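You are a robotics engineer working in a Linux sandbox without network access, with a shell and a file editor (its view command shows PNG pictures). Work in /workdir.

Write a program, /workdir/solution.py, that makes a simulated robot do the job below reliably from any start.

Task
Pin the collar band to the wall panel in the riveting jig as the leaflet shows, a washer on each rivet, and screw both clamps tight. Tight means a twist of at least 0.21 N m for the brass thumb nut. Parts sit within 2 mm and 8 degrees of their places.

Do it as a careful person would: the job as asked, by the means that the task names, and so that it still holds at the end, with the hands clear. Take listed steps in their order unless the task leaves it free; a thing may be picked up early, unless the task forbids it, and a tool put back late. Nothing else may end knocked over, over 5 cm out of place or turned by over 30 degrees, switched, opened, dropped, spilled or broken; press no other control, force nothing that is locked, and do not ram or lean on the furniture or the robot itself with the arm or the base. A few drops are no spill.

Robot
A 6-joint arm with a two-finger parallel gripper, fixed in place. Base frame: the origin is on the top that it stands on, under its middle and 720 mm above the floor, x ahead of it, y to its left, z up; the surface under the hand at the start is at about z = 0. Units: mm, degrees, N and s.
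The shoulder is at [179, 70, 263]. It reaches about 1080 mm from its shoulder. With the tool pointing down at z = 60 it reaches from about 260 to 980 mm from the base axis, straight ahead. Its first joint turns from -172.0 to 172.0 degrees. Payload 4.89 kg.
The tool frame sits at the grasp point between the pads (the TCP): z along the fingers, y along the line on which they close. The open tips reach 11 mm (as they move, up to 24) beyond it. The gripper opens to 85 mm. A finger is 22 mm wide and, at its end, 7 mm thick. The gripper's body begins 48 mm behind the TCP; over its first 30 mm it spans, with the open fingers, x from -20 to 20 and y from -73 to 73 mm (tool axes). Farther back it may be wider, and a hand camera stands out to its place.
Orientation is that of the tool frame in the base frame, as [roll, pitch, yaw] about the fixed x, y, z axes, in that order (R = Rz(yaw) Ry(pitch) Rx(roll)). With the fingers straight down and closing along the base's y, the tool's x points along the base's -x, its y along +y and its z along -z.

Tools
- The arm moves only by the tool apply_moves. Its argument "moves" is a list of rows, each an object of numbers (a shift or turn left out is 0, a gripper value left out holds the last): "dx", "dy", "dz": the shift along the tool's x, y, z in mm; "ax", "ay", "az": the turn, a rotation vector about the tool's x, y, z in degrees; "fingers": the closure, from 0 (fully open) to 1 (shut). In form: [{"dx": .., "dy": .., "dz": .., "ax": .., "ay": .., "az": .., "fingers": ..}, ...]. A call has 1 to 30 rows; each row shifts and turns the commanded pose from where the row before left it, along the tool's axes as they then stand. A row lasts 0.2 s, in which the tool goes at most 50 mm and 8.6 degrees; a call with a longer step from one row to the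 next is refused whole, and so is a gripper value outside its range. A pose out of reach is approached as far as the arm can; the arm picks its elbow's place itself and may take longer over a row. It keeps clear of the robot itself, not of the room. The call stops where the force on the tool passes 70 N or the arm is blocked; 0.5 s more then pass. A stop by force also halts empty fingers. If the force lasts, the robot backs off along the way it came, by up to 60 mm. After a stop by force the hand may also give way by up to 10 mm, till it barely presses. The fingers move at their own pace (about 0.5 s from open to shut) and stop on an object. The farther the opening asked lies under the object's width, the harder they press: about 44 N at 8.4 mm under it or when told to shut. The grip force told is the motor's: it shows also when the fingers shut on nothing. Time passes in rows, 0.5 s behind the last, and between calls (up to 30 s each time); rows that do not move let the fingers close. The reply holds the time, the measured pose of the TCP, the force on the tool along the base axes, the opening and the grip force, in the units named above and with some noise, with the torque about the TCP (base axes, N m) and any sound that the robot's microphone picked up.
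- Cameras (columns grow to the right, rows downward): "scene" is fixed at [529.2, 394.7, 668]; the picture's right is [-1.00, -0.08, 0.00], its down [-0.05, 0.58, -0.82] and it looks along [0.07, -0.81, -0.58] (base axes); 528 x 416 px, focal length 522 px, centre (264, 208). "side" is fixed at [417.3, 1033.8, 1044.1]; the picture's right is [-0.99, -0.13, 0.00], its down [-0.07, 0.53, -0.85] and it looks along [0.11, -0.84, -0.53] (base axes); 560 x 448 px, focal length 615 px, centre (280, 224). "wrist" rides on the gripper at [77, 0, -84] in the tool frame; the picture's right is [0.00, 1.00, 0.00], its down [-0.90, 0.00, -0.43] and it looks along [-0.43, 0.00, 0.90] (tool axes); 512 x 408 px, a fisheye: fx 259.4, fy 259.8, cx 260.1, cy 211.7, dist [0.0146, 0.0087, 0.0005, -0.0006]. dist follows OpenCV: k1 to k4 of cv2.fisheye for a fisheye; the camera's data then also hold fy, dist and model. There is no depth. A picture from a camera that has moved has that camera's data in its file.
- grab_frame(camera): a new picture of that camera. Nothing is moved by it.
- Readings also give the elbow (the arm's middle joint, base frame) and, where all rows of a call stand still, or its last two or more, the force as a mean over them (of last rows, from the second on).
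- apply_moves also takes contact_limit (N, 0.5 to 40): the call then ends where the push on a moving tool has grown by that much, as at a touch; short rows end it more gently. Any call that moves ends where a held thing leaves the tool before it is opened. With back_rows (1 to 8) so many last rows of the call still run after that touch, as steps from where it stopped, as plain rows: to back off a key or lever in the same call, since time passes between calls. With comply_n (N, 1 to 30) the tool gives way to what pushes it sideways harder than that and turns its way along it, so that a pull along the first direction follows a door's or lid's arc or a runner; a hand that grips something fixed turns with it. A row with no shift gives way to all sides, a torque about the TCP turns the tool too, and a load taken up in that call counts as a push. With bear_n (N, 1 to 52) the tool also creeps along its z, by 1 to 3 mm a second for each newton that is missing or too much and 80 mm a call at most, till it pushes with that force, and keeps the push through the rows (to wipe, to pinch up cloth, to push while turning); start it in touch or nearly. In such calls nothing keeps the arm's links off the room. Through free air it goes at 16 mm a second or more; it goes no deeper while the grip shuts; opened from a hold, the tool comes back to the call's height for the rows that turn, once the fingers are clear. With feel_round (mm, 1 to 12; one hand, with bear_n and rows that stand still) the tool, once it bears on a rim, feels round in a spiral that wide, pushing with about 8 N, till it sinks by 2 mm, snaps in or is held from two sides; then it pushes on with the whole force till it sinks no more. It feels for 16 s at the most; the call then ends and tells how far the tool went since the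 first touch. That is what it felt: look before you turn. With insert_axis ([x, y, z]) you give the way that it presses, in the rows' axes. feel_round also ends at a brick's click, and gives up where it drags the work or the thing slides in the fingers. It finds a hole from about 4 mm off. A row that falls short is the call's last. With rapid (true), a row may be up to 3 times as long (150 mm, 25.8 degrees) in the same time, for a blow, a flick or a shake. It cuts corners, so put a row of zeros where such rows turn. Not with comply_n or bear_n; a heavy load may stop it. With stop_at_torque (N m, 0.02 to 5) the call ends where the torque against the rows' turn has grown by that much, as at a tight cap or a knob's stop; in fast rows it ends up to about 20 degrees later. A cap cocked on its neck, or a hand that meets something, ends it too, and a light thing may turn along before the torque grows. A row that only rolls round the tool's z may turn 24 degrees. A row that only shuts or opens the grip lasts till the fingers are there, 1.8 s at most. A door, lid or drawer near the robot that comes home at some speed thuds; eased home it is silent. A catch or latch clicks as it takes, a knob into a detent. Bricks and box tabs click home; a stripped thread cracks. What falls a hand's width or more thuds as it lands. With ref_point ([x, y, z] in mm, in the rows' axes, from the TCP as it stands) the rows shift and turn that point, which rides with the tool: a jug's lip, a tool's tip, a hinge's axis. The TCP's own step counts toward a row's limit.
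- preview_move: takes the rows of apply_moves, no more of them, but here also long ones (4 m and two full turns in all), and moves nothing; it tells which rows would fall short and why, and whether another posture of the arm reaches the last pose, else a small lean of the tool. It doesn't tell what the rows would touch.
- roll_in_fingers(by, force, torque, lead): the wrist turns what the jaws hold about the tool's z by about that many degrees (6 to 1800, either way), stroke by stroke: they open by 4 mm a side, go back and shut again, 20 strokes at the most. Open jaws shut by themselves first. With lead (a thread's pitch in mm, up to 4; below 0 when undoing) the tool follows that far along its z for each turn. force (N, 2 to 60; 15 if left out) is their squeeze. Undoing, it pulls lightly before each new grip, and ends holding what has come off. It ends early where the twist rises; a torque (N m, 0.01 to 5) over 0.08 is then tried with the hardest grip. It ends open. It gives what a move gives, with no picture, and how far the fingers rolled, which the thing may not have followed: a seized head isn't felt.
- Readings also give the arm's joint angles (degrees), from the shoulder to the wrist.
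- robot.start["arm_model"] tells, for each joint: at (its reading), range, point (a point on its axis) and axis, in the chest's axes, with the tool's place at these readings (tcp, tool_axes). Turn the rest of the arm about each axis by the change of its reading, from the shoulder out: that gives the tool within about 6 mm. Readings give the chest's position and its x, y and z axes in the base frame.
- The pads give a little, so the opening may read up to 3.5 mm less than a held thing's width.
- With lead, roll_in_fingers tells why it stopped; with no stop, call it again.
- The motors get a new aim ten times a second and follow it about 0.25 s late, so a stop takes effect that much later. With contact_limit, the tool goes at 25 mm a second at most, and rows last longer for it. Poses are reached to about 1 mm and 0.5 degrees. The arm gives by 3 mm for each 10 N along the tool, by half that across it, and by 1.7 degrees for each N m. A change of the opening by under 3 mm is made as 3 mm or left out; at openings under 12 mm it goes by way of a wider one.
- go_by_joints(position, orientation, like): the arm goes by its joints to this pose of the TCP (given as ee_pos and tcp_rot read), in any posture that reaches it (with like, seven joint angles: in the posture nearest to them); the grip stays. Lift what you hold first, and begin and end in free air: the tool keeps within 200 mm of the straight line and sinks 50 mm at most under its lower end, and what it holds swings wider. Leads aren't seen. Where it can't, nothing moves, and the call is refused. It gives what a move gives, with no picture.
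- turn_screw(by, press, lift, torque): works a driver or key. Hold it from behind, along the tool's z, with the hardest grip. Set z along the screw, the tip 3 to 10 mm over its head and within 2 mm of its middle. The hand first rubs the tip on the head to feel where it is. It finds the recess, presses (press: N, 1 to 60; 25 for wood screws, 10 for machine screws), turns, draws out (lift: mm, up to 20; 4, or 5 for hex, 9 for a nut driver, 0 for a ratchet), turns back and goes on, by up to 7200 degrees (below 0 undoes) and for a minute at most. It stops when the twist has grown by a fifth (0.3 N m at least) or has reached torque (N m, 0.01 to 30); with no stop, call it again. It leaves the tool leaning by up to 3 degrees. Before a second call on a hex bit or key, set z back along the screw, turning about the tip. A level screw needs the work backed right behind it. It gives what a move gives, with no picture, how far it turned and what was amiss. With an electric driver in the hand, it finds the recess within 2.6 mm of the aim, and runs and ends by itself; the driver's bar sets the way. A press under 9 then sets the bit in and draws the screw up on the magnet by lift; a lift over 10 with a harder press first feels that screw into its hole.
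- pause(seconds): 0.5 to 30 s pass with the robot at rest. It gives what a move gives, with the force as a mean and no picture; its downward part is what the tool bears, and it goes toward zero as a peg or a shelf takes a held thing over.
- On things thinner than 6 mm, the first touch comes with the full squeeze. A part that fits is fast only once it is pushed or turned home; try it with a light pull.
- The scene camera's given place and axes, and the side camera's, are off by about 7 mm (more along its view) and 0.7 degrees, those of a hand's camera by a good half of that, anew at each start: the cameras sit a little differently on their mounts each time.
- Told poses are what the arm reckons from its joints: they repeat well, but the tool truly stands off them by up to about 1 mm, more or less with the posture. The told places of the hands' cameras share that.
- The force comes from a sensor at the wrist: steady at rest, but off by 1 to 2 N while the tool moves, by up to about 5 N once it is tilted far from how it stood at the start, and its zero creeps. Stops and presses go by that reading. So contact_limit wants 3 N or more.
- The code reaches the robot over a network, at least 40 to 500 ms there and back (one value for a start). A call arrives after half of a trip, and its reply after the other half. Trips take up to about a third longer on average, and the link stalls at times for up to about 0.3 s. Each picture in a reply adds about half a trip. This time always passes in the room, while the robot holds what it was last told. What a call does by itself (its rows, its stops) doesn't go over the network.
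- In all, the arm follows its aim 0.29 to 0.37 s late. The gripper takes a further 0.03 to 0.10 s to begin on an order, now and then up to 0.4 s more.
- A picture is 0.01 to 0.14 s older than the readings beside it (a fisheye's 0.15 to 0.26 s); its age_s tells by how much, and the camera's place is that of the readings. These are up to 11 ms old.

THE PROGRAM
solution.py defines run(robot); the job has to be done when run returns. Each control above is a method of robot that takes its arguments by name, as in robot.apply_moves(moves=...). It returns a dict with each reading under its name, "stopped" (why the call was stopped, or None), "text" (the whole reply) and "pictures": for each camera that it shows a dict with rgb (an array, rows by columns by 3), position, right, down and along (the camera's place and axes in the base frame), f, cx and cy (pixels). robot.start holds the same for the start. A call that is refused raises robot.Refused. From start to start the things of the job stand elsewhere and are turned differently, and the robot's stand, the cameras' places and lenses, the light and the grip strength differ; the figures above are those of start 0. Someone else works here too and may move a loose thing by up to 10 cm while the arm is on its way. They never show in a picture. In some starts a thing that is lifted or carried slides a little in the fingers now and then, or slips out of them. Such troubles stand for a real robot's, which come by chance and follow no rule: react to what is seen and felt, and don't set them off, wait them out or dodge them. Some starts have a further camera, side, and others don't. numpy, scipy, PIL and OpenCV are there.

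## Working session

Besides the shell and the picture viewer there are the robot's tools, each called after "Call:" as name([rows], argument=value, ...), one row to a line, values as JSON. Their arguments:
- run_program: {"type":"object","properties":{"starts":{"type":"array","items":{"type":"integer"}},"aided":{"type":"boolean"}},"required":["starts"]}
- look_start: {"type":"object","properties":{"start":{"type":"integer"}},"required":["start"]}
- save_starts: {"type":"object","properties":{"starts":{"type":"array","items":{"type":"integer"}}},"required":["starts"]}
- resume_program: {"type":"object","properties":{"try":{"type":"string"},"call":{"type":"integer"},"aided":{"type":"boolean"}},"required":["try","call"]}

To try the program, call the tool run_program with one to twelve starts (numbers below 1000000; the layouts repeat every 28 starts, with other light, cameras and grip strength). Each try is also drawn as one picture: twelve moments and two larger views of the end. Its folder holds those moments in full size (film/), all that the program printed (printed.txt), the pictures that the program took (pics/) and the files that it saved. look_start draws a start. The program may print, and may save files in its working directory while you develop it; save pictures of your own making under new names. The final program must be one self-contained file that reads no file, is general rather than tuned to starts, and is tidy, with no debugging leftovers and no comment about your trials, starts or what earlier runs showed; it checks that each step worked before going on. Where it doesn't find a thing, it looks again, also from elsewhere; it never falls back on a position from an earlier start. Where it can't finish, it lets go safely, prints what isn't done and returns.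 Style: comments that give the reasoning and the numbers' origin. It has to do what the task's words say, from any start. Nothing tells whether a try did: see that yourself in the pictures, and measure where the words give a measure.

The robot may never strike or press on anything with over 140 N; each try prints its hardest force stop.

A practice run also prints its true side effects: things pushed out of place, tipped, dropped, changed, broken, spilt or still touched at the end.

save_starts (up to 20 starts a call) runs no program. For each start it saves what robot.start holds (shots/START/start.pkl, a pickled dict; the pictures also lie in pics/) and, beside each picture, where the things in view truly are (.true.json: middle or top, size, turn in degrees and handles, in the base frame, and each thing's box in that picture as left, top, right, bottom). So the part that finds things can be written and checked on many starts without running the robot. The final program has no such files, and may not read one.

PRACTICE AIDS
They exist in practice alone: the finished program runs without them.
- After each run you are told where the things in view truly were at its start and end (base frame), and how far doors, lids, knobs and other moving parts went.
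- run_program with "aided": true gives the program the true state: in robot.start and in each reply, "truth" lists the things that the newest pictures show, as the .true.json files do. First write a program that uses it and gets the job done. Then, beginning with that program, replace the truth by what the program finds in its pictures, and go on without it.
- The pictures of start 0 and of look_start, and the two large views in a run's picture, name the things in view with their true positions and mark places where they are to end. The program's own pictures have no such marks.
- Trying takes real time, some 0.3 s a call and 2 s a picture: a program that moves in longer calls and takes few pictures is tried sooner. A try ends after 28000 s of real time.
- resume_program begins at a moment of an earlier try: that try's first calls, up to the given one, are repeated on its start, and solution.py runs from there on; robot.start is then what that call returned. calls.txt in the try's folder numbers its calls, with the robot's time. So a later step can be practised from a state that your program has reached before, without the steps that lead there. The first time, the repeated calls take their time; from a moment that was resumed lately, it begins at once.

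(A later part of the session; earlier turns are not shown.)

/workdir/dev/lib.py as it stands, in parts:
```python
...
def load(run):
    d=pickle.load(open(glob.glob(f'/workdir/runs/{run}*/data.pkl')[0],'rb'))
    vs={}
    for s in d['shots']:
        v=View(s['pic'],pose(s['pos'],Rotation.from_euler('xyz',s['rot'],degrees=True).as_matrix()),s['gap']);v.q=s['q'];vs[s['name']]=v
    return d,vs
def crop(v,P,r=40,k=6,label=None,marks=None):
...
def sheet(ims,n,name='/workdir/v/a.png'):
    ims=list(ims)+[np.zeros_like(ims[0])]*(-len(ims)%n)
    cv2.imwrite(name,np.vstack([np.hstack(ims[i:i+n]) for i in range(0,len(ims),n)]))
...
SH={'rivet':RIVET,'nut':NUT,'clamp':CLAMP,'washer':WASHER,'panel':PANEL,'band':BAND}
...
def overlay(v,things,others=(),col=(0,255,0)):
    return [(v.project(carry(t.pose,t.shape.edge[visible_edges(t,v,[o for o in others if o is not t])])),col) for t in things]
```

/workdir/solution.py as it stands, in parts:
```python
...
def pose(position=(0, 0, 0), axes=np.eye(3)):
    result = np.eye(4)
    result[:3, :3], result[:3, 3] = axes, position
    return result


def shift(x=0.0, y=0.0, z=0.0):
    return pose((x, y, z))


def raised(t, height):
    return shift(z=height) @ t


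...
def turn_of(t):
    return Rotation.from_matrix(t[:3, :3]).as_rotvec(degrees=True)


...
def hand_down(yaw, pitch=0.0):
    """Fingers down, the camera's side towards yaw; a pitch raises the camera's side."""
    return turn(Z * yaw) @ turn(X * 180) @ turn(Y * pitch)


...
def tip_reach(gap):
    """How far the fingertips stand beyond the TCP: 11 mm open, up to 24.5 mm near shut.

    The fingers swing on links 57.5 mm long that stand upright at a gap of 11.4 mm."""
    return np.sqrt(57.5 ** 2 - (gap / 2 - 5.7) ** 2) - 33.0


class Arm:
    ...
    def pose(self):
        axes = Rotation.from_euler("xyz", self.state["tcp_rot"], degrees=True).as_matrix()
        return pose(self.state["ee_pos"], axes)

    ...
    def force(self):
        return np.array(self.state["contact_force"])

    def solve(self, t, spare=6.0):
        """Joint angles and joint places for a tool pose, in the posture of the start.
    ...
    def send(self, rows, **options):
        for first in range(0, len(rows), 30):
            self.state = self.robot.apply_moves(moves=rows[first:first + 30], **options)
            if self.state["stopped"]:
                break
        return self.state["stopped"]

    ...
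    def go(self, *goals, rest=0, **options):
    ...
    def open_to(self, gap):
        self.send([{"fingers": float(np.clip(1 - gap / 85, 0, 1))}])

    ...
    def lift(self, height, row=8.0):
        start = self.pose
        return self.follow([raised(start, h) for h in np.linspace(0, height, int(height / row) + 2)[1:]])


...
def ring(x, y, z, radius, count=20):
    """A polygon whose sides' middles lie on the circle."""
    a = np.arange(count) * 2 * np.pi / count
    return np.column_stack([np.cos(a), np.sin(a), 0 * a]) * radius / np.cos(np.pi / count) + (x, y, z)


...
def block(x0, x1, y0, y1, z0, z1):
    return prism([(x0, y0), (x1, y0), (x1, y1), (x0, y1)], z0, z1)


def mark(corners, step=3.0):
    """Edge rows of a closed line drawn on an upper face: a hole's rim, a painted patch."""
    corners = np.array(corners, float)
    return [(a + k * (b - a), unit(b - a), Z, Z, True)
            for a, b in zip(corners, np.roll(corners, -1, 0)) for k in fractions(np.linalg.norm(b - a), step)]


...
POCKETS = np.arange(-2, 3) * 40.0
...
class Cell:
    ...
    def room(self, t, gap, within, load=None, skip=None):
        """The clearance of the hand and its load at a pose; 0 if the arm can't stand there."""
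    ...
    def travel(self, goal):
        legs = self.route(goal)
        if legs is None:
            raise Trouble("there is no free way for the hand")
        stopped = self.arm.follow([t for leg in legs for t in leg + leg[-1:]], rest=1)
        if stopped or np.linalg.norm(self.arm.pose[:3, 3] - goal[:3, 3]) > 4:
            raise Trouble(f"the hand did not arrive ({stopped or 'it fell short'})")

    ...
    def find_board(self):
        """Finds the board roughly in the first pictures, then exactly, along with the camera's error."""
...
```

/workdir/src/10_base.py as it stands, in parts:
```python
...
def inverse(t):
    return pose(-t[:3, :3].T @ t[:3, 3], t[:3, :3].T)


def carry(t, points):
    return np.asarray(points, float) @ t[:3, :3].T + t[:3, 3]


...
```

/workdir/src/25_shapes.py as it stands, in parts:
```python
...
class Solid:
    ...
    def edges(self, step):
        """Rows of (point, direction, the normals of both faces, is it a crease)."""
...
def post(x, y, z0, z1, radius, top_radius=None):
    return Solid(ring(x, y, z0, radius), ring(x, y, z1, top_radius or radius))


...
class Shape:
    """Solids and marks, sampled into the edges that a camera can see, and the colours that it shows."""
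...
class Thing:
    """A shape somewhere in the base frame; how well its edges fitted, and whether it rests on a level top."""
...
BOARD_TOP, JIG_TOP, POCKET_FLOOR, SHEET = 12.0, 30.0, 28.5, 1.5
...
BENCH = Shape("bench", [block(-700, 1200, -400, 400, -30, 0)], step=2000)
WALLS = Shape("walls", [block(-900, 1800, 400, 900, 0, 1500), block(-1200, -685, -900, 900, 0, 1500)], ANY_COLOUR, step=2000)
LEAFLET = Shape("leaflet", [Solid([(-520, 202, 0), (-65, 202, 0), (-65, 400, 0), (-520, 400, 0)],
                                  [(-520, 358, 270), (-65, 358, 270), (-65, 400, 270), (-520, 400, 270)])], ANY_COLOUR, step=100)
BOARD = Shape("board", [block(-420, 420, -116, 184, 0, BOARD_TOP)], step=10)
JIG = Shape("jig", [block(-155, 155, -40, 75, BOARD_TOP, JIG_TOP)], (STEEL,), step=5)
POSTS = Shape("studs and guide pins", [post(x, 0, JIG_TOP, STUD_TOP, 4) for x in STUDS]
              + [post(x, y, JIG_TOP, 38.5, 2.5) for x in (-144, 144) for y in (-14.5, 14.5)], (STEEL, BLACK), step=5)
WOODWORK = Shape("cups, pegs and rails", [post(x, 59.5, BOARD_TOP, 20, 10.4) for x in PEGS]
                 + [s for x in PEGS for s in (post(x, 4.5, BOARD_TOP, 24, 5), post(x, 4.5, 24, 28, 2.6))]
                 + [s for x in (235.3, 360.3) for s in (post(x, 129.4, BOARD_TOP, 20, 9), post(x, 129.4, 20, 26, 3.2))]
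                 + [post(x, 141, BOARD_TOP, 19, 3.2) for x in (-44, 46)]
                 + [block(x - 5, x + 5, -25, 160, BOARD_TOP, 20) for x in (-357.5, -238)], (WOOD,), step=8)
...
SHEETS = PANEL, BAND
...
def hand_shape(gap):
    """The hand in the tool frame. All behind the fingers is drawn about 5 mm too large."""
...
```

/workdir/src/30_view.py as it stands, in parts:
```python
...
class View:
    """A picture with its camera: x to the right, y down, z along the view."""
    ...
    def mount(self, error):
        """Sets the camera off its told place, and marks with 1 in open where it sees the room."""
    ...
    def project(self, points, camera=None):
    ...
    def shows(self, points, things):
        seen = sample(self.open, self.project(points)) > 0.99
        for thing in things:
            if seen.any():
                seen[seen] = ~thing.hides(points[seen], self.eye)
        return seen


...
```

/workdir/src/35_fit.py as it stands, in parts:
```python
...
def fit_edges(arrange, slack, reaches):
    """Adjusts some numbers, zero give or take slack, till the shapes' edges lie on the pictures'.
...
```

```bash
cd /workdir && cut -c1-210 runs/011_start16/log.txt | sed -n '1,26p;51,200p' | head -150
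```

```text
   70 p14 == rivet [328.9 -80.8  22.5] 0 (315, 0.96, 0.66, True, 2) (True, 0, 0)
   77 p15 confirm [0.3 0.2 0. ] 0.64 0.66
   82 p15 down 0.5 None [ 0.1 -0.  -0.5]
   84 p15 shut 6.4 33.9 [0.4, -0.5, 0.4]
   85 p15 lifted None 6.4 [0.1, -0.7, -0.4]
   90 p16 load [-0.37  0.14  0.   -0.26  0.63  0.  ] 0.84
   90 p16 anchor [-0.04  0.35  0.07] [0.8  0.45]
   93 p16 off [-0.27  0.97  3.98] [ 0.14 -0.17  0.  ]
   95 p16 in -0.4 of 1.5 None [0.1, -0.2, 0.6] [0.06, -0.06, -0.02]
   98 p17 anchor [-0.    0.05  0.03] [0.78 0.49]
   98 p17 verify [ 0.19 -0.84  0.  ] 0.76
  105 p19 == rivet [290.7 144.9  22.5] 0 (324, 0.99, 0.62, True, 2) (True, 0, 0)
  112 p20 confirm [0.2 0.2 0. ] 0.71 0.62
  117 p20 down 0.8 None [-0.6 -0.4 -0.8]
  119 p20 shut 6.4 33.5 [0.2, -0.2, 0.3]
  120 p20 lifted None 6.4 [0.2, -0.1, -0.2]
  124 p21 load [ 0.13  0.11 -0.04 -0.41  0.57  0.  ] 0.51
  124 p21 anchor [-0.1  -0.01 -0.14] [0.8  0.48]
  128 p21 off [0.44 0.21 4.52] [-0.21  0.17  0.  ]
  130 p21 in 0.1 of 1.5 None [0.2, -0.2, 0.3] [0.02, 0.03, 0.0]
  133 p22 anchor [-0.    0.16 -0.13] [0.9  0.52]
  133 p22 verify [ 0.04 -0.16  0.  ] 0.75
  140 p24 == rivet [191.4 119.9  22.5] 0 (323, 0.99, 0.7, True, 2) (True, 0, 0)
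  146 p25 confirm [-0.1  0.1  0. ] 0.68 0.7
  151 p25 down 0.8 None [-0.3  0.3 -0.8]
  152 p25 shut 6.4 33.5 [0.3, -0.6, 0.2]
  223 p36 anchor [-0.52  0.1   0.19] [0.95 0.47]
  226 p36 off [-0.53 -0.11  3.91] [ 0.15 -0.33 -0.  ]
  228 p36 in 0.1 of 1.5 None [0.5, -0.3, 2.1] [0.04, -0.07, 0.0]
  231 p37 anchor [-0.31 -0.23  0.01] [0.95 0.47]
  231 p37 verify [-0.19 -0.47  0.  ] 0.73
  237 p39 == panel [-297.9  107.6   28.2] 0 (34171, 0.89, 0.89, True, 2) (True, 0.0, 0)
  246 p40 confirm [ 0.3 -0.4  0. ] 0.76 0.89
  252 p40 down 0.2 None [-0.2 -0.3 -0.2]
  253 p40 shut 1.3 28.5 [-1.1, 0.3, 2.4]
  255 p40 lifted None 1.3 [0.2, -0.1, -2.1]
  260 p41 load [-0.1  -0.24  0.23 -0.04  0.04  0.04] 0.8
  260 p41 anchor [-0.28  0.4   0.06] [0.97 0.35]
  262 p41 off [ 0.29 -0.23 21.91] [-0.24 -0.36 -0.22]
  265 p41 in 17.0 of 19.5 stopped in row 9: the force on the tool changed by as much as was asked; the commanded pose now lies on the row's line, as far along as the tool got [0.2, 0.4, 0.2] [-0.06, 0.08, -0.02
  266 p42 load [-0.04 -0.12  0.1   0.03 -0.1  -0.05] 0.9
  266 p42 anchor [-0.13  0.05  0.12] [0.99 0.43]
  270 p42 off [ 0.35 -0.09 22.05] [0.18 0.35 0.22]
  275 p42 in 0.6 of 19.5 None [-0.6, -0.5, -1.5] [0.1, -0.17, 0.0]
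  278 p43 anchor [ 0.85  0.09 -0.06] [0.99 0.47]
  278 p43 verify [-0.94  0.83  0.  ] 0.75
  284 p45 == band [-297.4    1.    27. ] 0 (14202, 0.92, 0.74, True, 2) (True, 5.0, 15)
  292 p46 confirm [-0.1  0.2  0. ] 0.82 0.74
  297 p46 down 0.2 None [ 0.5 -0.2 -0.1]
  299 p46 shut 1.3 28.1 [-0.9, -0.5, 2.7]
  300 p46 lifted None 1.3 [-0.8, 0.1, -0.3]
  304 p47 load [ 0.16 -0.07  0.54 -0.29 -0.21 -0.08] 0.69
  304 p47 anchor [ 0.4   0.09 -0.18] [1.   0.56]
  307 p47 off [ 0.1   0.25 20.53] [ 0.    0.29 -0.05]
  312 p47 in 0.9 of 18.0 None [-1.0, 0.5, -0.6] [-0.07, -0.14, -0.06]
  316 p48 anchor [ 0.32  0.1  -0.07] [1.   0.62]
  316 p48 verify [ 0.74 -0.13  0.  ] 0.49
  323 p50 == washer [343.5   4.7  24.8] 0 (310, 0.92, 0.8, True, 2) (True, 0, 0)
  329 p51 confirm [0.1 0.  0. ] 1.0 0.8
  334 p51 down -0.1 None [-0.1  0.2  0.1]
  336 p51 shut 17.3 35.0 [0.2, -0.2, 0.3]
  338 p51 lifted None 17.3 [-0.4, -0.3, -0.2]
  342 p52 load [-0.28  0.07 -0.03  0.05 -0.29  0.  ] 0.69
  342 p52 anchor [ 0.49 -0.44  0.19] [0.99 0.59]
  346 p52 off [ 0.06 -0.49 16.36] [-0.05 -0.19 -0.  ]
  350 p52 in -0.6 of 14.0 None [-0.1, 0.1, 0.4] [0.0, -0.01, 0.0]
  353 p53 anchor [ 0.52 -0.26  0.09] [0.94 0.61]
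  353 p53 verify [0.32 0.04 0.  ] 0.69
  361 p55 == washer [251.2   4.7  24.8] 0 (291, 0.87, 0.94, True, 2) (True, 0, 0)
  367 p56 confirm [-0.   0.1  0. ] 0.8 0.94
  372 p56 down 0.2 None [ 0.4 -0.7 -0.2]
  374 p56 shut 16.0 34.8 [-1.7, -0.4, 0.7]
  375 p56 lifted None 16.0 [-0.1, -0.2, -0.1]
  380 p57 load [0.72 0.19 0.03 0.09 0.98 0.  ] 0.67
  380 p57 anchor [ 0.63 -0.38  0.16] [0.94 0.61]
  383 p57 off [-0.17 -0.52 17.14] [ 0.09 -0.32 -0.  ]
  387 p57 in -0.4 of 14.0 None [-0.4, -0.2, 0.5] [0.03, -0.06, -0.01]
  390 p58 anchor [ 0.43 -0.39 -0.01] [0.95 0.6 ]
  390 p58 verify [0.27 0.23 0.  ] 0.86
  398 p60 == washer [297.    4.7  24.8] 0 (286, 0.87, 0.88, True, 2) (True, 0, 0)
  405 p61 confirm [-0.2 -0.2  0. ] 0.81 0.88
  410 p61 down -0.1 None [0.1 0.3 0.1]
  412 p61 shut 16.8 34.7 [0.2, -0.3, 0.2]
  414 p61 lifted None 16.8 [-0.2, -0.7, 0.2]
  418 p62 load [-0.09  0.2   0.02 -0.2   1.04  0.  ] 0.7
  418 p62 anchor [ 0.74 -0.46  0.01] [0.95 0.64]
  421 p62 off [ 0.71  0.64 16.3 ] [-0.    0.24 -0.  ]
  425 p62 in -0.9 of 14.0 None [0.3, -0.5, 0.6] [0.03, -0.04, -0.03]
  428 p63 anchor [ 0.5  -0.19  0.23] [0.93 0.69]
  428 p63 verify [0.03 0.34 0.  ] 0.76
  435 p65 == washer [205.4   4.7  24.8] 0 (310, 0.94, 0.91, True, 2) (True, 0, 0)
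  441 p66 confirm [0.  0.1 0. ] 0.86 0.91
  446 p66 down 0.1 None [-0.1  0.3 -0.1]
  448 p66 shut 17.3 34.7 [-0.4, -0.2, 0.4]
  450 p66 lifted None 17.3 [-0.1, -0.4, 0.5]
  453 p67 load [-1.09  0.03 -0.   -0.11  1.16  0.  ] 0.7
  453 p67 anchor [ 0.39 -0.52  0.25] [0.95 0.51]
  456 p67 off [-0.26  0.68 17.09] [-0.01 -0.44  0.  ]
  460 p67 in 0.2 of 14.0 None [0.0, 0.0, 0.4] [0.01, -0.01, -0.02]
  464 p68 anchor [ 0.34 -0.4   0.03] [0.93 0.52]
  464 p68 verify [0.49 0.34 0.  ] 0.81
  472 p70 == washer [389.    4.3  24.8] 0 (299, 0.9, 0.96, True, 2) (True, 0, 0)
  478 p71 confirm [ 0.1 -0.3  0. ] 0.86 0.96
  483 p71 down 0.6 None [ 0.5 -0.6 -0.6]
  485 p71 shut 1.9 29.1 [-1.9, -10.3, 5.8]
  485 p71 TROUBLE the fingers shut to 2 mm on the washer
  493 p73 == washer [404.1  -0.8  12.8] 0 (266, 0.97, 0.94, True, 2) (True, 10, 0)
  500 p74 confirm [ 0.3 -0.2  0. ] 0.97 0.94
  505 p74 down -0.0 None [-0.2 -0.2  0. ]
  506 p74 shut 0.0 24.9 [-0.4, -0.2, 2.9]
  506 p74 TROUBLE the fingers shut to 0 mm on the washer
  514 p76 == washer [404.7  -0.1  12.8] 0 (286, 0.96, 0.9, True, 2) (True, 10, 0)
  520 p77 confirm [0.1 0.  0. ] 0.95 0.9
  526 p77 down -0.4 None [-0.2 -0.   0.4]
  527 p77 shut 0.0 25.1 [-0.2, -0.5, 3.0]
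  527 p77 TROUBLE the fingers shut to 0 mm on the washer
  534 p79 == washer [404.8  -0.3  12.8] 0 (291, 0.96, 0.91, True, 2) (True, 10, 0)
  540 p80 confirm [-0.  -0.3  0. ] 1.0 0.91
  546 p80 down 0.2 None [-0.3  0.5 -0.2]
  547 p80 shut 0.0 24.6 [-0.1, -0.3, 2.7]
  547 p80 TROUBLE the fingers shut to 0 mm on the washer
  554 p82 == washer [405.2   0.7  12.8] 0 (291, 0.97, 0.91, True, 2) (True, 10, 0)
  560 p83 confirm [-0.1 -0.   0. ] 1.0 0.91
  566 p83 down 0.2 None [-0.1 -0.1 -0.2]
  567 p83 shut 0.0 24.9 [0.0, 0.6, 2.4]
  567 p83 TROUBLE the fingers shut to 0 mm on the washer
  575 p85 == washer [404.6  -2.7  12.8] 0 (298, 0.98, 0.92, True, 2) (True, 10, 0)
  581 p86 confirm [-0.2 -0.4  0. ] 1.0 0.92
  586 p86 down -0.4 None [-0.4  0.1  0.4]
  587 p86 shut 0.0 24.6 [-0.3, 0.8, 3.2]
  587 p86 TROUBLE the fingers shut to 0 mm on the washer
  595 p88 == washer [405.3  -1.1  12.8] 0 (294, 0.99, 0.9, True, 2) (True, 10, 0)
  601 p89 confirm [ 0.  -0.1  0. ] 0.98 0.9
  606 p89 down -0.4 None [ 0.3 -0.7  0.4]
  608 p89 shut 0.0 24.4 [-0.7, -0.4, 2.9]
  608 p89 TROUBLE the fingers shut to 0 mm on the washer
  616 p91 == washer [405.2  -2.6  12.8] 0 (296, 0.99, 0.92, True, 2) (True, 10, 0)
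  622 p92 confirm [0.2 0.  0. ] 0.98 0.92
  627 p92 down 0.7 None [-0.6 -0.7 -0.7]
  628 p92 shut 0.0 25.5 [-0.8, -0.3, 1.1]
  628 p92 TROUBLE the fingers shut to 0 mm on the washer
  635 p94 == clamp [380.3 111.1  17.9] 3 (2505, 0.92, 0.78, True, 2) (True, 16, 25)
  642 p95 confirm [-0.9  0.3  0. ] 0.66 0.78
  647 p95 down -0.3 None [ 0.4 -0.3  0.6]
  648 p95 shut 22.1 34.6 [-0.6, -0.6, -0.3]
  650 p95 lifted None 22.1 [-0.5, -0.1, -2.3]
  657 p96 load [ 1.42  0.18  0.02 -0.05 -1.44  0.32] 0.95
  657 p96 anchor [0.38 0.13 0.05] [1.   0.97]
  660 p96 off [-0.1  -0.07 26.04] [0.   0.26 0.17]
  666 p96 in 0.9 of 23.0 None [-1.3, 0.3, 1.2] [-0.04, -0.21, -0.12]
```

```bash
cd /workdir && tail -n +176 runs/011_start16/log.txt | cut -c1-200 | sed 's/stopped in row \([0-9]*\): the force[^[]*/touch\1 /' | head -24; echo; grep -A14 "== washer" runs/011_start18/log.txt | grep -E "==|down|shut|load|in " | cut -c1-150 | head -40; tail -n 8 runs/011_start9/log.txt | cut -c1-150 | head -6
```

```text
  669 p97 verify [ 1.06 -0.31  0.  ] 0.97
  682 p100 == clamp [238.4 178.2  17.9] 3 (3709, 0.87, 0.76, True, 3) (True, 0, -4)
  691 p101 confirm [-0.1  0.6  0. ] 0.64 0.76
  696 p101 down 0.0 None [ 0.7  0.7 -0.1]
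  698 p101 shut 22.1 34.6 [-0.4, 0.0, 0.0]
  700 p101 lifted None 22.1 [-0.5, -0.3, -0.8]
  705 p102 load [ 0.59 -0.18 -0.   -0.95  1.    0.62] 0.79
  705 p102 anchor [ 0.06  0.1  -0.13] [1. 0.]
  708 p102 off [-0.26 -0.52 25.67] [-0.15 -0.11  0.17]
  711 p102 in 21.0 of 23.0 touch7 [-0.3, 0.3, -1.3] [0.03,
  712 p103 load [-0.02  0.07 -0.02 -0.25  0.32  0.29] 0.83
  712 p103 anchor [ 0.12  0.19 -0.01] [1. 0.]
  715 p103 off [-0.09  0.07 25.88] [-0.01 -0.1  -0.03]
  717 p103 in 21.4 of 23.0 touch7 [-0.3, 0.3, 0.4] [0.08, 
  718 p104 load [-0.13 -0.15 -0.01 -0.48 -0.05 -0.26] 0.81
  718 p104 anchor [0.27 0.02 0.02] [1. 0.]
  722 p104 off [ 0.07 -0.08 25.27] [-0.18  0.17  0.19]
  724 p104 in 21.5 of 23.0 touch7 [0.0, 0.3, 0.9] [0.09, 0
  725 p105 load [-0.07  0.16 -0.02 -0.17  0.33  0.01] 0.82
  725 p105 anchor [0.38 0.18 0.09] [1. 0.]
  728 p105 off [ 0.25  0.67 26.12] [0.06 0.2  0.22]
  730 p105 in 21.3 of 23.0 touch8 [0.1, 0.2, -0.7] [0.03, 
  732 p105 Traceback (most recent call last): |   File "solution.py", line 1413, in run |     try: _run(robot) |          ~~~~^^^^^^^ |   File "solution.py", line 1386, in run |     cell.insert(plan) 

  303 p49 == washer [342.8   5.1  24.8] 0 (331, 0.96, 0.78, True, 2) (True, 0, 0)
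  313 p50 down 0.4 None [ 0.1  0.1 -0.4]
  315 p50 shut 2.5 33.4 [-10.1, -1.7, 27.7]
  315 p50 TROUBLE the fingers shut to 2 mm on the washer
  322 p52 == washer [358.7  20.   12.8] 0 (301, 0.98, 0.92, True, 2) (True, 10, 0)
  334 p53 down 0.1 None [-0.3 -0.3 -0.1]
  336 p53 shut 0.0 29.9 [-0.6, 1.8, 8.1]
  336 p53 TROUBLE the fingers shut to 0 mm on the washer
  344 p55 == washer [359.8  20.1  12.8] 0 (279, 0.95, 0.86, True, 2) (True, 10, 0)
  357 p56 down -0.4 None [-0.4 -0.   0.4]
  358 p56 shut 0.0 30.4 [1.5, -0.4, 8.2]
  358 p56 TROUBLE the fingers shut to 0 mm on the washer
  366 p58 == washer [361.2  20.   12.8] 0 (274, 0.93, 0.87, True, 2) (True, 10, 0)
  378 p59 down 0.7 None [ 0.4 -0.4 -0.7]
  379 p59 shut 0.0 29.6 [-0.3, 0.8, 3.1]
  379 p59 TROUBLE the fingers shut to 0 mm on the washer
  386 p61 == washer [361.9  18.2  12.8] 0 (273, 0.94, 0.86, True, 2) (True, 10, 0)
  398 p62 down 0.8 None [-0.1 -0.1 -0.8]
  400 p62 shut 0.0 31.9 [-2.7, 5.1, 22.4]
  400 p62 TROUBLE the fingers shut to 0 mm on the washer
  407 p64 == washer [363.2  18.1  12.8] 0 (292, 0.98, 0.87, True, 2) (True, 10, 0)
  419 p65 down 0.5 None [ 0.4 -0.4 -0.5]
  420 p65 shut 0.0 29.8 [-0.8, 2.9, 10.8]
  420 p65 TROUBLE the fingers shut to 0 mm on the washer
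  427 p67 == washer [364.1  16.7  12.8] 0 (292, 0.98, 0.84, True, 2) (True, 10, 0)
  440 p68 down 0.8 None [-0.4 -1.  -0.8]
  441 p68 shut 0.0 29.9 [-1.3, 3.1, 14.8]
  441 p68 TROUBLE the fingers shut to 0 mm on the washer
  449 p70 == washer [365.6  14.4  12.8] 0 (295, 0.98, 0.84, True, 2) (True, 10, 0)
  460 p71 down 0.4 None [ 0.6 -0.4 -0.4]
  462 p71 shut 0.0 31.3 [0.3, 0.0, 0.2]
  462 p71 TROUBLE the fingers shut to 0 mm on the washer
  469 p73 == washer [296.1   2.6  24.8] 0 (320, 0.93, 0.81, True, 2) (True, 0, 0)
  480 p74 down -0.9 None [-0.3  0.2  0.9]
  481 p74 shut 17.1 39.9 [0.5, 0.3, 0.3]
  488 p75 load [-0.49  0.22 -0.01 -0.04  0.12  0.  ] 0.77
  496 p75 in -0.5 of 14.0 None [0.4, -0.3, 2.1] [-0.02, 0.12, 0.02]
  504 p78 == washer [204.4   3.1  24.8] 0 (306, 0.97, 0.8, True, 2) (True, 0, 0)
  514 p79 down 0.8 None [ 0.6 -0.2 -0.8]
  516 p79 shut 1.9 33.7 [11.7, -2.4, 9.9]
  404 p60 anchor [ 0.43  0.25 -0.22] [0.95 0.45]
  404 p60 verify [ 0.3  -0.87  0.  ] 0.6
  412 p62 == washer [297.7   5.   24.8] 0 (305, 0.87, 0.93, True, 2) (True, 0, 0)
  418 p63 confirm [-0.2  0.1  0. ] 1.0 0.93
  423 p63 down 0.7 None [-0.4 -0.1 -0.7]
  424 p63 shut 16.4 33.9 [0.3, -0.2, 0.2]
```

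```bash
cd /workdir && cat >> dev/lib.py <<'EOF'
def shots(run):
    S=pickle.load(open(f'/workdir/runs/{run}/shots.pkl','rb'));out=[None]
    un=lambda t:t and Thing(SH[t[0]],t[1])
    for s in S:
        v=View(s['pic'],s['hand'],s['gap'],s['mount']);v.name=s['name'];v.truth=s['truth'];v.board=s['board'];v.thing=un(s['thing']);v.load=un(s['load'])
        v.loose=[un(t) for t in s['loose']];v.seated=[un(t) for t in s['seated']]
        v.fixtures=[] if v.board is None else [Thing(x,v.board) for x in (BENCH, WALLS, LEAFLET, BOARD, JIG, POSTS, WOODWORK)]
        v.held=v.load and Thing(v.load.shape,v.hand@v.load.pose);out.append(v)
    return out
def show(v,label,r=52,k=3,lines=True):
    ts=[t for t in (v.held,v.thing) if t];c=ts[0].middle if ts and ts[0].shape not in SHEETS else carry(v.hand,(0,0,35))
    al=v.fixtures+v.seated+ts
    return crop(v,c,r,k,label,overlay(v,ts,al)+overlay(v,v.fixtures[4:6],al,(255,0,255)) if lines else None)
EOF
cat > tmp.py <<'EOF'
exec(open('dev/lib.py').read())
V=shots('011_start16')
sheet([show(V[i],f'{i} {V[i].name}',lines=i in(16,52,96)) for i in (15,16,17,41,43,48,51,52,53,71,96,len(V)-1)],4)
EOF
python3 tmp.py
```

```text
(no output)
```

View /workdir/v/a.png

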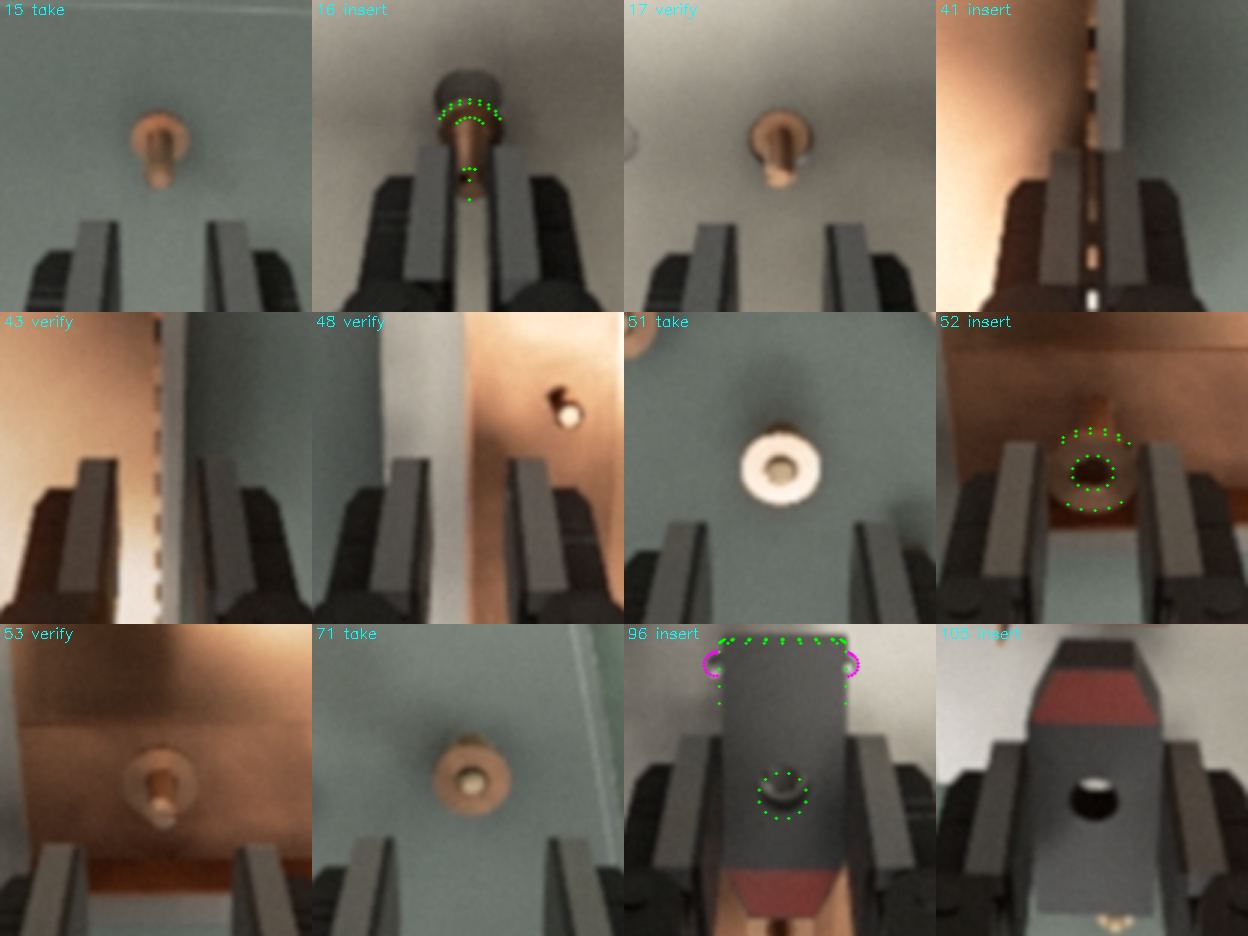

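```bash
cd /workdir && sed -n '60,63p' runs/011_start16/calls.txt | cut -c1-300; cat > tmp.py <<'EOF'
exec(open('dev/lib.py').read())
def posts(n):
    return Shape("p",[post(-123.5+n[0],n[2],JIG_TOP,56+n[3],4+n[4]),post(123.5+n[1],n[2],JIG_TOP,56+n[3],4+n[4])]+[post(sx*(144+n[5]),sy*(14.5+n[6]),JIG_TOP,38.5+n[7],2.5+n[8]) for sx in(-1,1) for sy in(-1,1)],step=5)
posts=functools.lru_cache(None)(posts)
ims=[]
for run in ('011_start16','011_start18','011_start9'):
    V=shots(run);B=V[-1].board;M=V[-1].mount
    vs=[v for v in V[2:] if len(v.seated)<=5 and v.load is None]
    for v in vs: v.mount(V[-1].camera.__class__ and inverse(V[-1].told)@V[-1].camera)
    n0=np.zeros(9)
    for it in range(2):
        n,sh=fit_edges(lambda n:[(Thing(posts(tuple(n+n0)),B),v,v.camera,[Thing(JIG,B)]+v.seated) for v in vs],[1,1,1,0.4,0.1,1,1,0.4,0.1],(3,2,1.5));n0=n0+n
    print(run,len(vs),np.round(n0,2),np.round(np.mean([s for s in sh if s>0]),2))
    for sx in(-1,1):
        P=carry(B,(sx*128,0,42))
        near=sorted([v for v in vs if v.shows(P[None],())[0]],key=lambda v:np.linalg.norm(v.eye-P))[:2]
        ims+=[crop(v,P,39,4,marks=overlay(v,[Thing(posts(tuple(n0)),B)])) for v in near]
sheet(ims[:8],4)
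EOF
python3 tmp.py
```

```text
60 130.9 s apply_moves
61 132.9 s apply_moves
62 133.3 s grab_frame
63 136.1 s apply_moves
011_start16 35 [0. 0. 0. 0. 0. 0. 0. 0. 0.] 0.54
011_start18 35 [0. 0. 0. 0. 0. 0. 0. 0. 0.] 0.55
011_start9 48 [0. 0. 0. 0. 0. 0. 0. 0. 0.] 0.53
```

View /workdir/v/a.png

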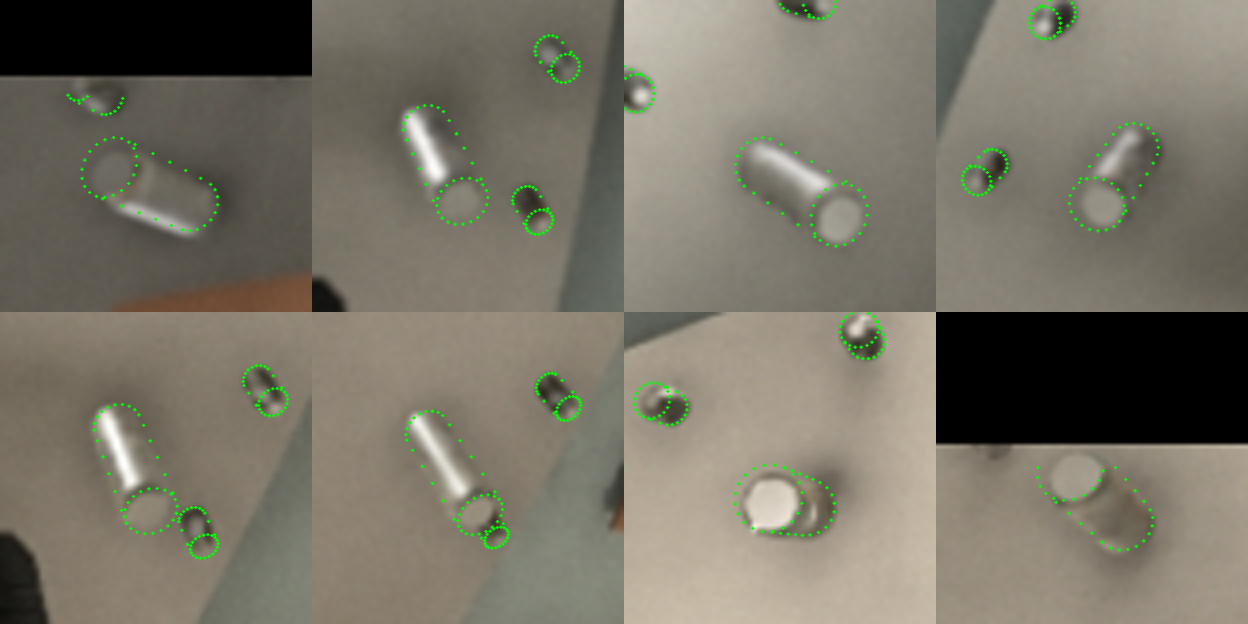

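```bash
cd /workdir && cat > tmp.py <<'EOF'
exec(open('dev/lib.py').read())
stud=Shape('s',[post(0,0,10,55.2,4),post(0,0,55.2,56,4,3.2)],step=3)
pin=Shape('s',[post(0,0,10,38.5,2.5)],step=3)
for run in ('011_start16','011_start18','011_start9'):
    V=shots(run);B=V[-1].board;M=inverse(V[-1].told)@V[-1].camera
    vs=[v for v in V[2:] if len(v.seated)<=5 and v.load is None]
    for v in vs: v.mount(M)
    out=[]
    for s,x,y in [(stud,-123.5,0),(stud,123.5,0)]+[(pin,a*144,b*14.5) for a in(-1,1) for b in(-1,1)]:
        use=[v for v in vs if np.linalg.norm(v.eye-carry(B,(x,y,45)))<260]
        n,sh=fit_edges(lambda n:[(Thing(s,B@shift(x,y)@shift(*n)),v,v.camera,[Thing(JIG,B)]+v.seated) for v in use],[1,1,1],(3,2,1.5,1.5))
        out.append(f"{np.round(n+(x,y,56 if s is stud else 38.5),1)}")
    # pockets and seated rivets
    pk=Shape('p',[block(-1,1,-1,1,-9,-8)],marks=mark(ring(0,0,0,6.9,16)))
    po=[]
    for k,x in enumerate(POCKETS):
        use=[v for v in vs if np.linalg.norm(v.eye-carry(B,(x,0,30)))<260 and len(v.seated)<=k]
        n,sh=fit_edges(lambda n:[(Thing(pk,B@shift(x,0,30.1)@shift(*n)),v,v.camera,[Thing(JIG,B)]+v.seated) for v in use],[1,1,0.3],(3,2,1.5,1.5))
        po.append(np.round(n,1).tolist())
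    print(run,' '.join(out),'\n   pockets',po)
EOF
python3 tmp.py
cat > dev/touch.py <<'EOF'


def note(*a): pass
def run(robot):
    np.set_printoptions(suppress=True,linewidth=200,precision=2)
    cell=Cell(robot);arm=cell.arm
    first = [View(p, arm.pose if name == "wrist" else None, arm.gap) for name, p in robot.start["pictures"].items() if name != "side"]
    cell.survey=lambda: [];cell.scan=lambda *a:None
    cell.find_board()
    out=[]
    base=cell.board@shift(0,45,JIG_TOP)@hand_down(90)
    if cell.room(raised(base,60),85,5)<5: base=cell.board@shift(0,45,JIG_TOP)@hand_down(270)
    base=cell.board@shift(0,45,JIG_TOP)@hand_down(0 if cell.arm.solve(raised(cell.board@shift(0,45,JIG_TOP)@hand_down(0),60),30) else 180)
    cell.travel(raised(base,70))
    for gap in (0,16,25,38,60):
        arm.open_to(gap)
        t=raised(base,tip_reach(arm.gap)) ; t=cell.board@shift(0,45 if gap<30 else 30,0)@inverse(cell.board@shift(0,45,0))@t
        if gap>=30: t=cell.board@shift(0,0,0)@inverse(cell.board)@raised(base,tip_reach(arm.gap))
        t=cell.board@shift(0,18,JIG_TOP+tip_reach(arm.gap))@inverse(cell.board@shift(0,45,JIG_TOP))@base if gap>30 else raised(base,tip_reach(arm.gap))
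        t=shift(*(cell.board[:3,0]*20))@t
        arm.go(raised(t,8));arm.go(raised(t,2.5),rest=2);f0=arm.force[2]
        r=[]
        for k in range(9):
            arm.send([dict(dz=1.0),{},{},{}])
            r.append((round(arm.pose[2,3]-t[2,3],1),round(arm.force[2]-f0,1)))
            if arm.force[2]-f0>9: break
        print(gap,arm.gap,[(float(a),float(b)) for a,b in r[-5:]])
        arm.lift(12)
    # landing errors: commanded pose tracked in the tool frame
    arm.go(raised(base,90),rest=2);c=arm.pose;T0=c
    for name,rows,opt in [('z1x4 lim',[dict(dz=1)]*4,dict(contact_limit=4)),('z-4',[dict(dz=-4)],{}),('z1.5',[dict(dz=1.5)],{}),('z1.5x.5',[dict(dz=1.5,dx=.5)],{}),('z-3x-.5',[dict(dz=-3,dx=-.5)],{})]*5:
        arm.send(rows,**opt)
        for m in rows: c=c@shift(m.get('dx',0),m.get('dy',0),m.get('dz',0))
        e=inverse(c)@arm.pose;out.append(f"{name} {e[:3,3]} {turn_of(e)}")
    open('log.txt','w').write('\n'.join(out))
EOF
cat src/[1-5]*.py dev/touch.py > solution.py
```

```text
011_start16 [-123.3   -0.1   54.7] [122.6  -0.   55.2] [-144.   -14.1   37.5] [-143.7   14.3   37.3] [143.5 -14.1  36.2] [143.8  14.3  36. ] 
   pockets [[1.2, -0.1, 0.0], [-0.2, -0.9, 0.0], [0.3, 0.4, -0.1], [0.0, 0.0, 0.0], [0.0, 0.0, -0.0]]
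011_start18 [-123.    -0.1   55.2] [122.8  -0.   55.3] [-143.7  -14.5   36.2] [-143.8   14.    36.3] [143.9 -14.2  36.8] [143.8  14.2  37. ] 
   pockets [[0.2, -0.8, -0.0], [-0.4, -0.6, 0.0], [0.4, -0.4, -0.1], [0.0, 0.0, 0.0], [0.0, 0.0, 0.0]]
011_start9 [-123.2   -0.2   54.8] [122.5  -0.   54.8] [-142.9  -14.8   39.7] [-143.    14.1   38.9] [143.6 -14.   36.9] [143.2  14.1  36.5] 
   pockets [[0.8, -0.7, 0.1], [0.6, 0.7, -0.2], [0.6, 0.6, -0.1], [0.6, 0.4, -0.3], [0.5, 0.1, -0.4]]
```

Call:
run_program(starts=[16,5], aided=true)

```text
start 16: the program ran to its end; ended at 147 s after 91 calls; force stops 0; side effects: none; picture: runs/012_start16/film.png
truly, at the start (base frame, mm): toothed wall panel middle [393.0, -142.0, 28.0], turned -90.0 degrees; lipped collar band middle [286.0, -142.0, 27.0], turned -90.0 degrees; flat-head rivet middle [196.0, -393.0, 23.0], turned 87.0 degrees; copper washer middle [290.0, -645.0, 25.0], turned -90.0 degrees; flat-head rivet middle [204.0, -769.0, 23.0], turned -21.0 degrees; copper washer middle [290.0, -691.0, 25.0], turned -90.0 degrees; flat-head rivet middle [266.0, -867.0, 11.0], turned 146.0 degrees; copper washer middle [290.0, -737.0, 25.0], turned -90.0 degrees; flat-head rivet middle [405.0, -632.0, 23.0], turned -155.0 degrees; copper washer middle [290.0, -783.0, 25.0], turned -90.0 degrees; flat-head rivet middle [430.0, -731.0, 23.0], turned 42.0 degrees; copper washer middle [290.0, -829.0, 25.0], turned -90.0 degrees; strap clamp middle [463.0, -677.0, 18.0], turned 47.0 degrees; strap clamp middle [397.0, -820.0, 18.0], turned -22.0 degrees; brass thumb nut middle [234.0, -179.0, 20.0], turned -176.0 degrees; brass thumb nut middle [427.0, -579.0, 20.0], turned 163.0 degrees
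truly, at the end (base frame, mm): toothed wall panel middle [393.0, -142.0, 28.0], turned -90.0 degrees; lipped collar band middle [286.0, -142.0, 27.0], turned -90.0 degrees; flat-head rivet middle [196.0, -393.0, 23.0], turned 87.0 degrees; copper washer middle [290.0, -645.0, 25.0], turned -90.0 degrees; flat-head rivet middle [204.0, -769.0, 23.0], turned -21.0 degrees; copper washer middle [290.0, -691.0, 25.0], turned -90.0 degrees; flat-head rivet middle [266.0, -867.0, 11.0], turned 146.0 degrees; copper washer middle [290.0, -737.0, 25.0], turned -90.0 degrees; flat-head rivet middle [405.0, -632.0, 23.0], turned -155.0 degrees; copper washer middle [290.0, -783.0, 25.0], turned -90.0 degrees; flat-head rivet middle [430.0, -731.0, 23.0], turned 42.0 degrees; copper washer middle [290.0, -829.0, 25.0], turned -90.0 degrees; strap clamp middle [463.0, -678.0, 18.0], turned 47.0 degrees; strap clamp middle [396.0, -820.0, 18.0], turned -22.0 degrees; brass thumb nut middle [234.0, -179.0, 20.0], turned -176.0 degrees; brass thumb nut middle [427.0, -579.0, 20.0], turned 163.0 degrees
0 0.0 [(-0.4, 0.3), (-0.4, 2.6), (-0.4, 4.9), (-0.4, 7.8), (-0.4, 10.4)]
16 16.0 [(0.0, 0.2), (0.0, 3.1), (-0.1, 5.4), (-0.1, 8.2), (-0.1, 11.0)]
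25 25.3 [(-0.1, 2.6), (-0.1, 5.1), (-0.1, 5.7), (-0.1, 7.9), (-0.2, 10.5)]
38 38.4 [(-0.0, -0.5), (-0.1, 2.1), (-0.2, 4.7), (-0.2, 7.5), (-0.3, 10.1)]
60 60.8 [(-0.2, 0.3), (-0.2, 2.7), (-0.3, 5.8), (-0.3, 8.0), (-0.4, 10.7)]

start 5: the program ran to its end; ended at 135 s after 88 calls; force stops 0; side effects: none; picture: runs/012_start5/film.png
truly, at the start (base frame, mm): toothed wall panel middle [1058.0, -143.0, 28.0], turned 180.0 degrees; lipped collar band middle [1058.0, -36.0, 27.0], turned 180.0 degrees; flat-head rivet middle [420.0, -135.0, 23.0], turned 68.0 degrees; copper washer middle [555.0, -40.0, 25.0], turned 180.0 degrees; flat-head rivet middle [498.0, -245.0, 5.0], turned -148.0 degrees; copper washer middle [509.0, -40.0, 25.0], turned 180.0 degrees; flat-head rivet middle [384.0, -11.0, 23.0], turned -14.0 degrees; copper washer middle [463.0, -40.0, 25.0], turned 180.0 degrees; flat-head rivet middle [508.0, -126.0, 23.0], turned -93.0 degrees; copper washer middle [417.0, -40.0, 25.0], turned 180.0 degrees; flat-head rivet middle [612.0, 57.0, 23.0], turned 105.0 degrees; copper washer middle [371.0, -40.0, 25.0], turned 180.0 degrees; strap clamp middle [526.0, 67.0, 18.0], turned -167.0 degrees; strap clamp middle [420.0, 44.0, 18.0], turned 105.0 degrees; brass thumb nut middle [561.0, -229.0, 12.0], turned 3.0 degrees; brass thumb nut middle [969.0, 25.0, 20.0], turned -100.0 degrees
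truly, at the end (base frame, mm): toothed wall panel middle [1058.0, -143.0, 28.0], turned 180.0 degrees; lipped collar band middle [1058.0, -36.0, 27.0], turned 180.0 degrees; flat-head rivet middle [420.0, -135.0, 23.0], turned 68.0 degrees; copper washer middle [555.0, -40.0, 25.0], turned 180.0 degrees; flat-head rivet middle [498.0, -245.0, 5.0], turned -148.0 degrees; copper washer middle [509.0, -40.0, 25.0], turned 180.0 degrees; flat-head rivet middle [384.0, -11.0, 23.0], turned -14.0 degrees; copper washer middle [463.0, -40.0, 25.0], turned 180.0 degrees; flat-head rivet middle [508.0, -126.0, 23.0], turned -93.0 degrees; copper washer middle [417.0, -40.0, 25.0], turned 180.0 degrees; flat-head rivet middle [612.0, 57.0, 23.0], turned 105.0 degrees; copper washer middle [371.0, -40.0, 25.0], turned 180.0 degrees; strap clamp middle [526.0, 67.0, 18.0], turned -167.0 degrees; strap clamp middle [420.0, 44.0, 18.0], turned 105.0 degrees; brass thumb nut middle [561.0, -229.0, 12.0], turned 4.0 degrees; brass thumb nut middle [969.0, 25.0, 20.0], turned -100.0 degrees
0 0.0 [(-0.0, 1.8), (-0.0, 2.9), (-0.0, 5.1), (-0.0, 7.2), (-0.0, 9.8)]
16 15.9 [(-0.2, 1.5), (-0.2, 3.2), (-0.2, 5.3), (-0.3, 7.3), (-0.3, 9.6)]
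25 24.9 [(0.1, -0.1), (-0.0, 2.3), (-0.0, 5.2), (-0.0, 7.0), (-0.0, 9.5)]
38 38.3 [(0.2, -0.1), (0.1, 2.6), (0.1, 5.0), (0.1, 7.1), (0.1, 9.2)]
60 60.9 [(-0.0, 1.3), (-0.0, 3.2), (-0.0, 5.3), (-0.1, 7.6), (-0.3, 9.4)]
```

```bash
cd /workdir && paste -d'|' <(cut -c1-75 runs/012_start16/log.txt) <(cut -c1-75 runs/012_start5/log.txt | sed 's/^[^[]*//') | column -t -s'|'; cat > tmp.py <<'EOF'
exec(open('dev/lib.py').read())
V=shots('011_start16');W=shots('011_start18')
ims=[crop(v,carry(v.hand,(6,0,24)),26,6,l) for v,l in ((V[52],'52'),(V[57],'57'),(V[62],'62'),(V[67],'67'))]
for v in (V[52],V[16]):
    h=hand_shape(round(v.gap));ims.append(crop(v,carry(v.hand,(6,0,24)),26,6,marks=[(v.project(carry(v.hand,np.vstack([r[0] for s in h.solids[:2] for r in s.edges(1.5)]))),(0,255,0))]))
ims+=[crop(v,v.thing.middle,26,6,'take',overlay(v,[v.thing])) for v in (V[71],W[50])]
sheet(ims,4)
EOF
python3 tmp.py
```

```text
bash: column: command not found
```

View /workdir/v/a.png

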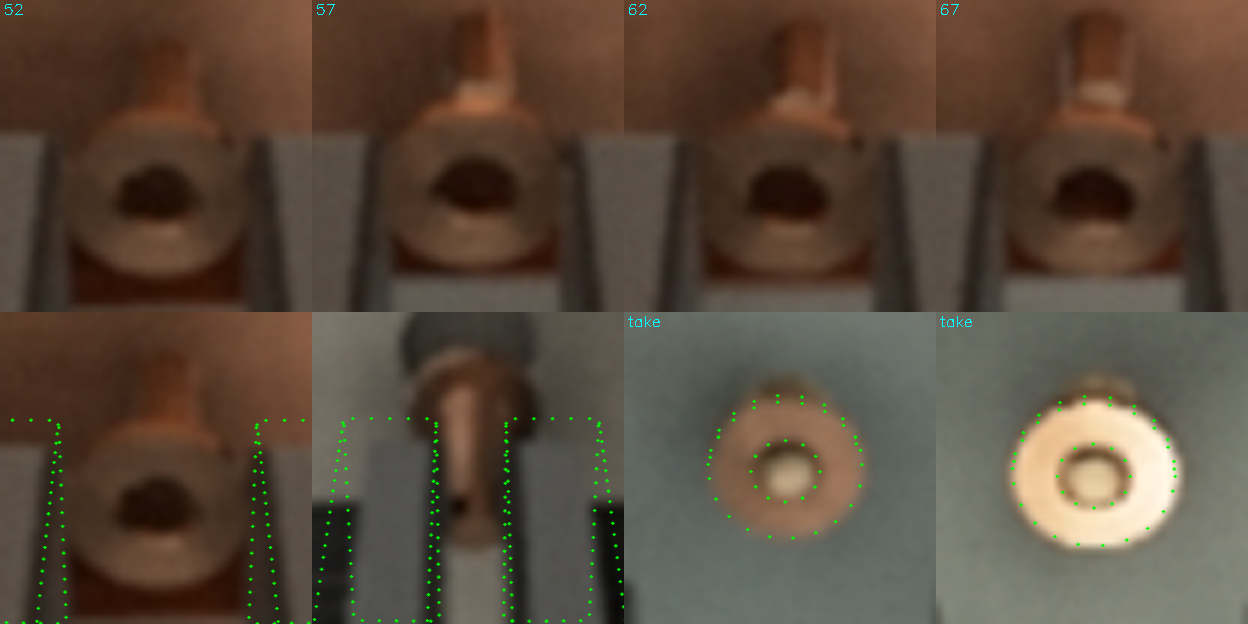

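```bash
cd /workdir && paste -d'|' <(sed 's/  */ /g' runs/012_start16/log.txt) <(sed 's/^[^[]*//;s/  */ /g' runs/012_start5/log.txt | cut -d']' -f1) | head -25
```

```text
z1x4 lim [ 0.5 -0.72 0.1 ] [0. 0. 0.]|[-0.1 -0. 0.1
z-4 [ 0.6 -0.6 0.2] [0. 0. 0.]|[-0.1 0.3 0.1
z1.5 [ 0.6 -0.71 -0.3 ] [0. 0. 0.]|[-0.1 -0.2 -0.4
z1.5x.5 [ 0.81 -0.12 0.4 ] [0. 0. 0.]|[-0.6 0.3 0.1
z-3x-.5 [ 0.6 -0.6 0.2] [0. 0. 0.]|[0.1 0.2 0.1
z1x4 lim [ 0.6 -0.62 -0.5 ] [0. 0. 0.]|[0.1 0.1 0. 
z-4 [ 0.7 -0.61 0.2 ] [0. 0. 0.]|[-0.1 -0. 0.1
z1.5 [ 0.4 -0.71 -0.2 ] [0. 0. 0.]|[-0.2 0.4 -0.5
z1.5x.5 [0.81 0.08 0.3 ] [0. 0. 0.]|[-0.7 0.2 0.1
z-3x-.5 [ 0.59 -0.9 -0. ] [0. 0. 0.]|[-0. 0.1 0.3
z1x4 lim [ 0.6 -0.82 0.6 ] [0. 0. 0.]|[-0.1 0.3 0.3
z-4 [ 0.39 -0.9 0.4 ] [0. 0. 0.]|[0.1 0.1 0.4
z1.5 [ 0.5 -0.71 -0.1 ] [0. 0. 0.]|[-0. 0.4 -0.3
z1.5x.5 [ 0.6 -0.12 0.2 ] [-0. -0.1 -0. ]|[-0.5 0.3 0.1
z-3x-.5 [ 1.1 -0.31 0.1 ] [0. 0. 0.]|[-0.1 0.4 0.2
z1x4 lim [ 0.81 -0.12 0.7 ] [0. 0. 0.]|[ 0.1 0.4 -0.2
z-4 [ 0.7 -0.3 -0. ] [0. 0. 0.]|[0.1 0.3 0. 
z1.5 [ 0.7 -0.21 -0.2 ] [0. 0. 0.]|[ 0.1 0.2 -0.3
z1.5x.5 [ 0.31 -0.12 0.4 ] [0. 0. 0.]|[-0.3 0.6 0.1
z-3x-.5 [ 0.9 -0.31 0.3 ] [0. 0. 0.]|[0.1 0.4 0.2
z1x4 lim [ 0.9 -0.32 -0.4 ] [0. 0. 0.]|[0.2 0.3 0.1
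z-4 [ 0.8 -0.31 0.3 ] [0. 0. 0.]|[-0.5 -0.4 0. 
z1.5 [ 0.8 -0.21 -0.1 ] [0. 0. 0.]|[-0.4 -0.2 -0.3
z1.5x.5 [ 0.2 -0.42 0.5 ] [0. 0. 0.]|[-0.6 0.4 0. 
z-3x-.5 [ 0.9 -0.51 0.5 ] [0. 0. 0.]|[-0.5 -0.4 0.1
```

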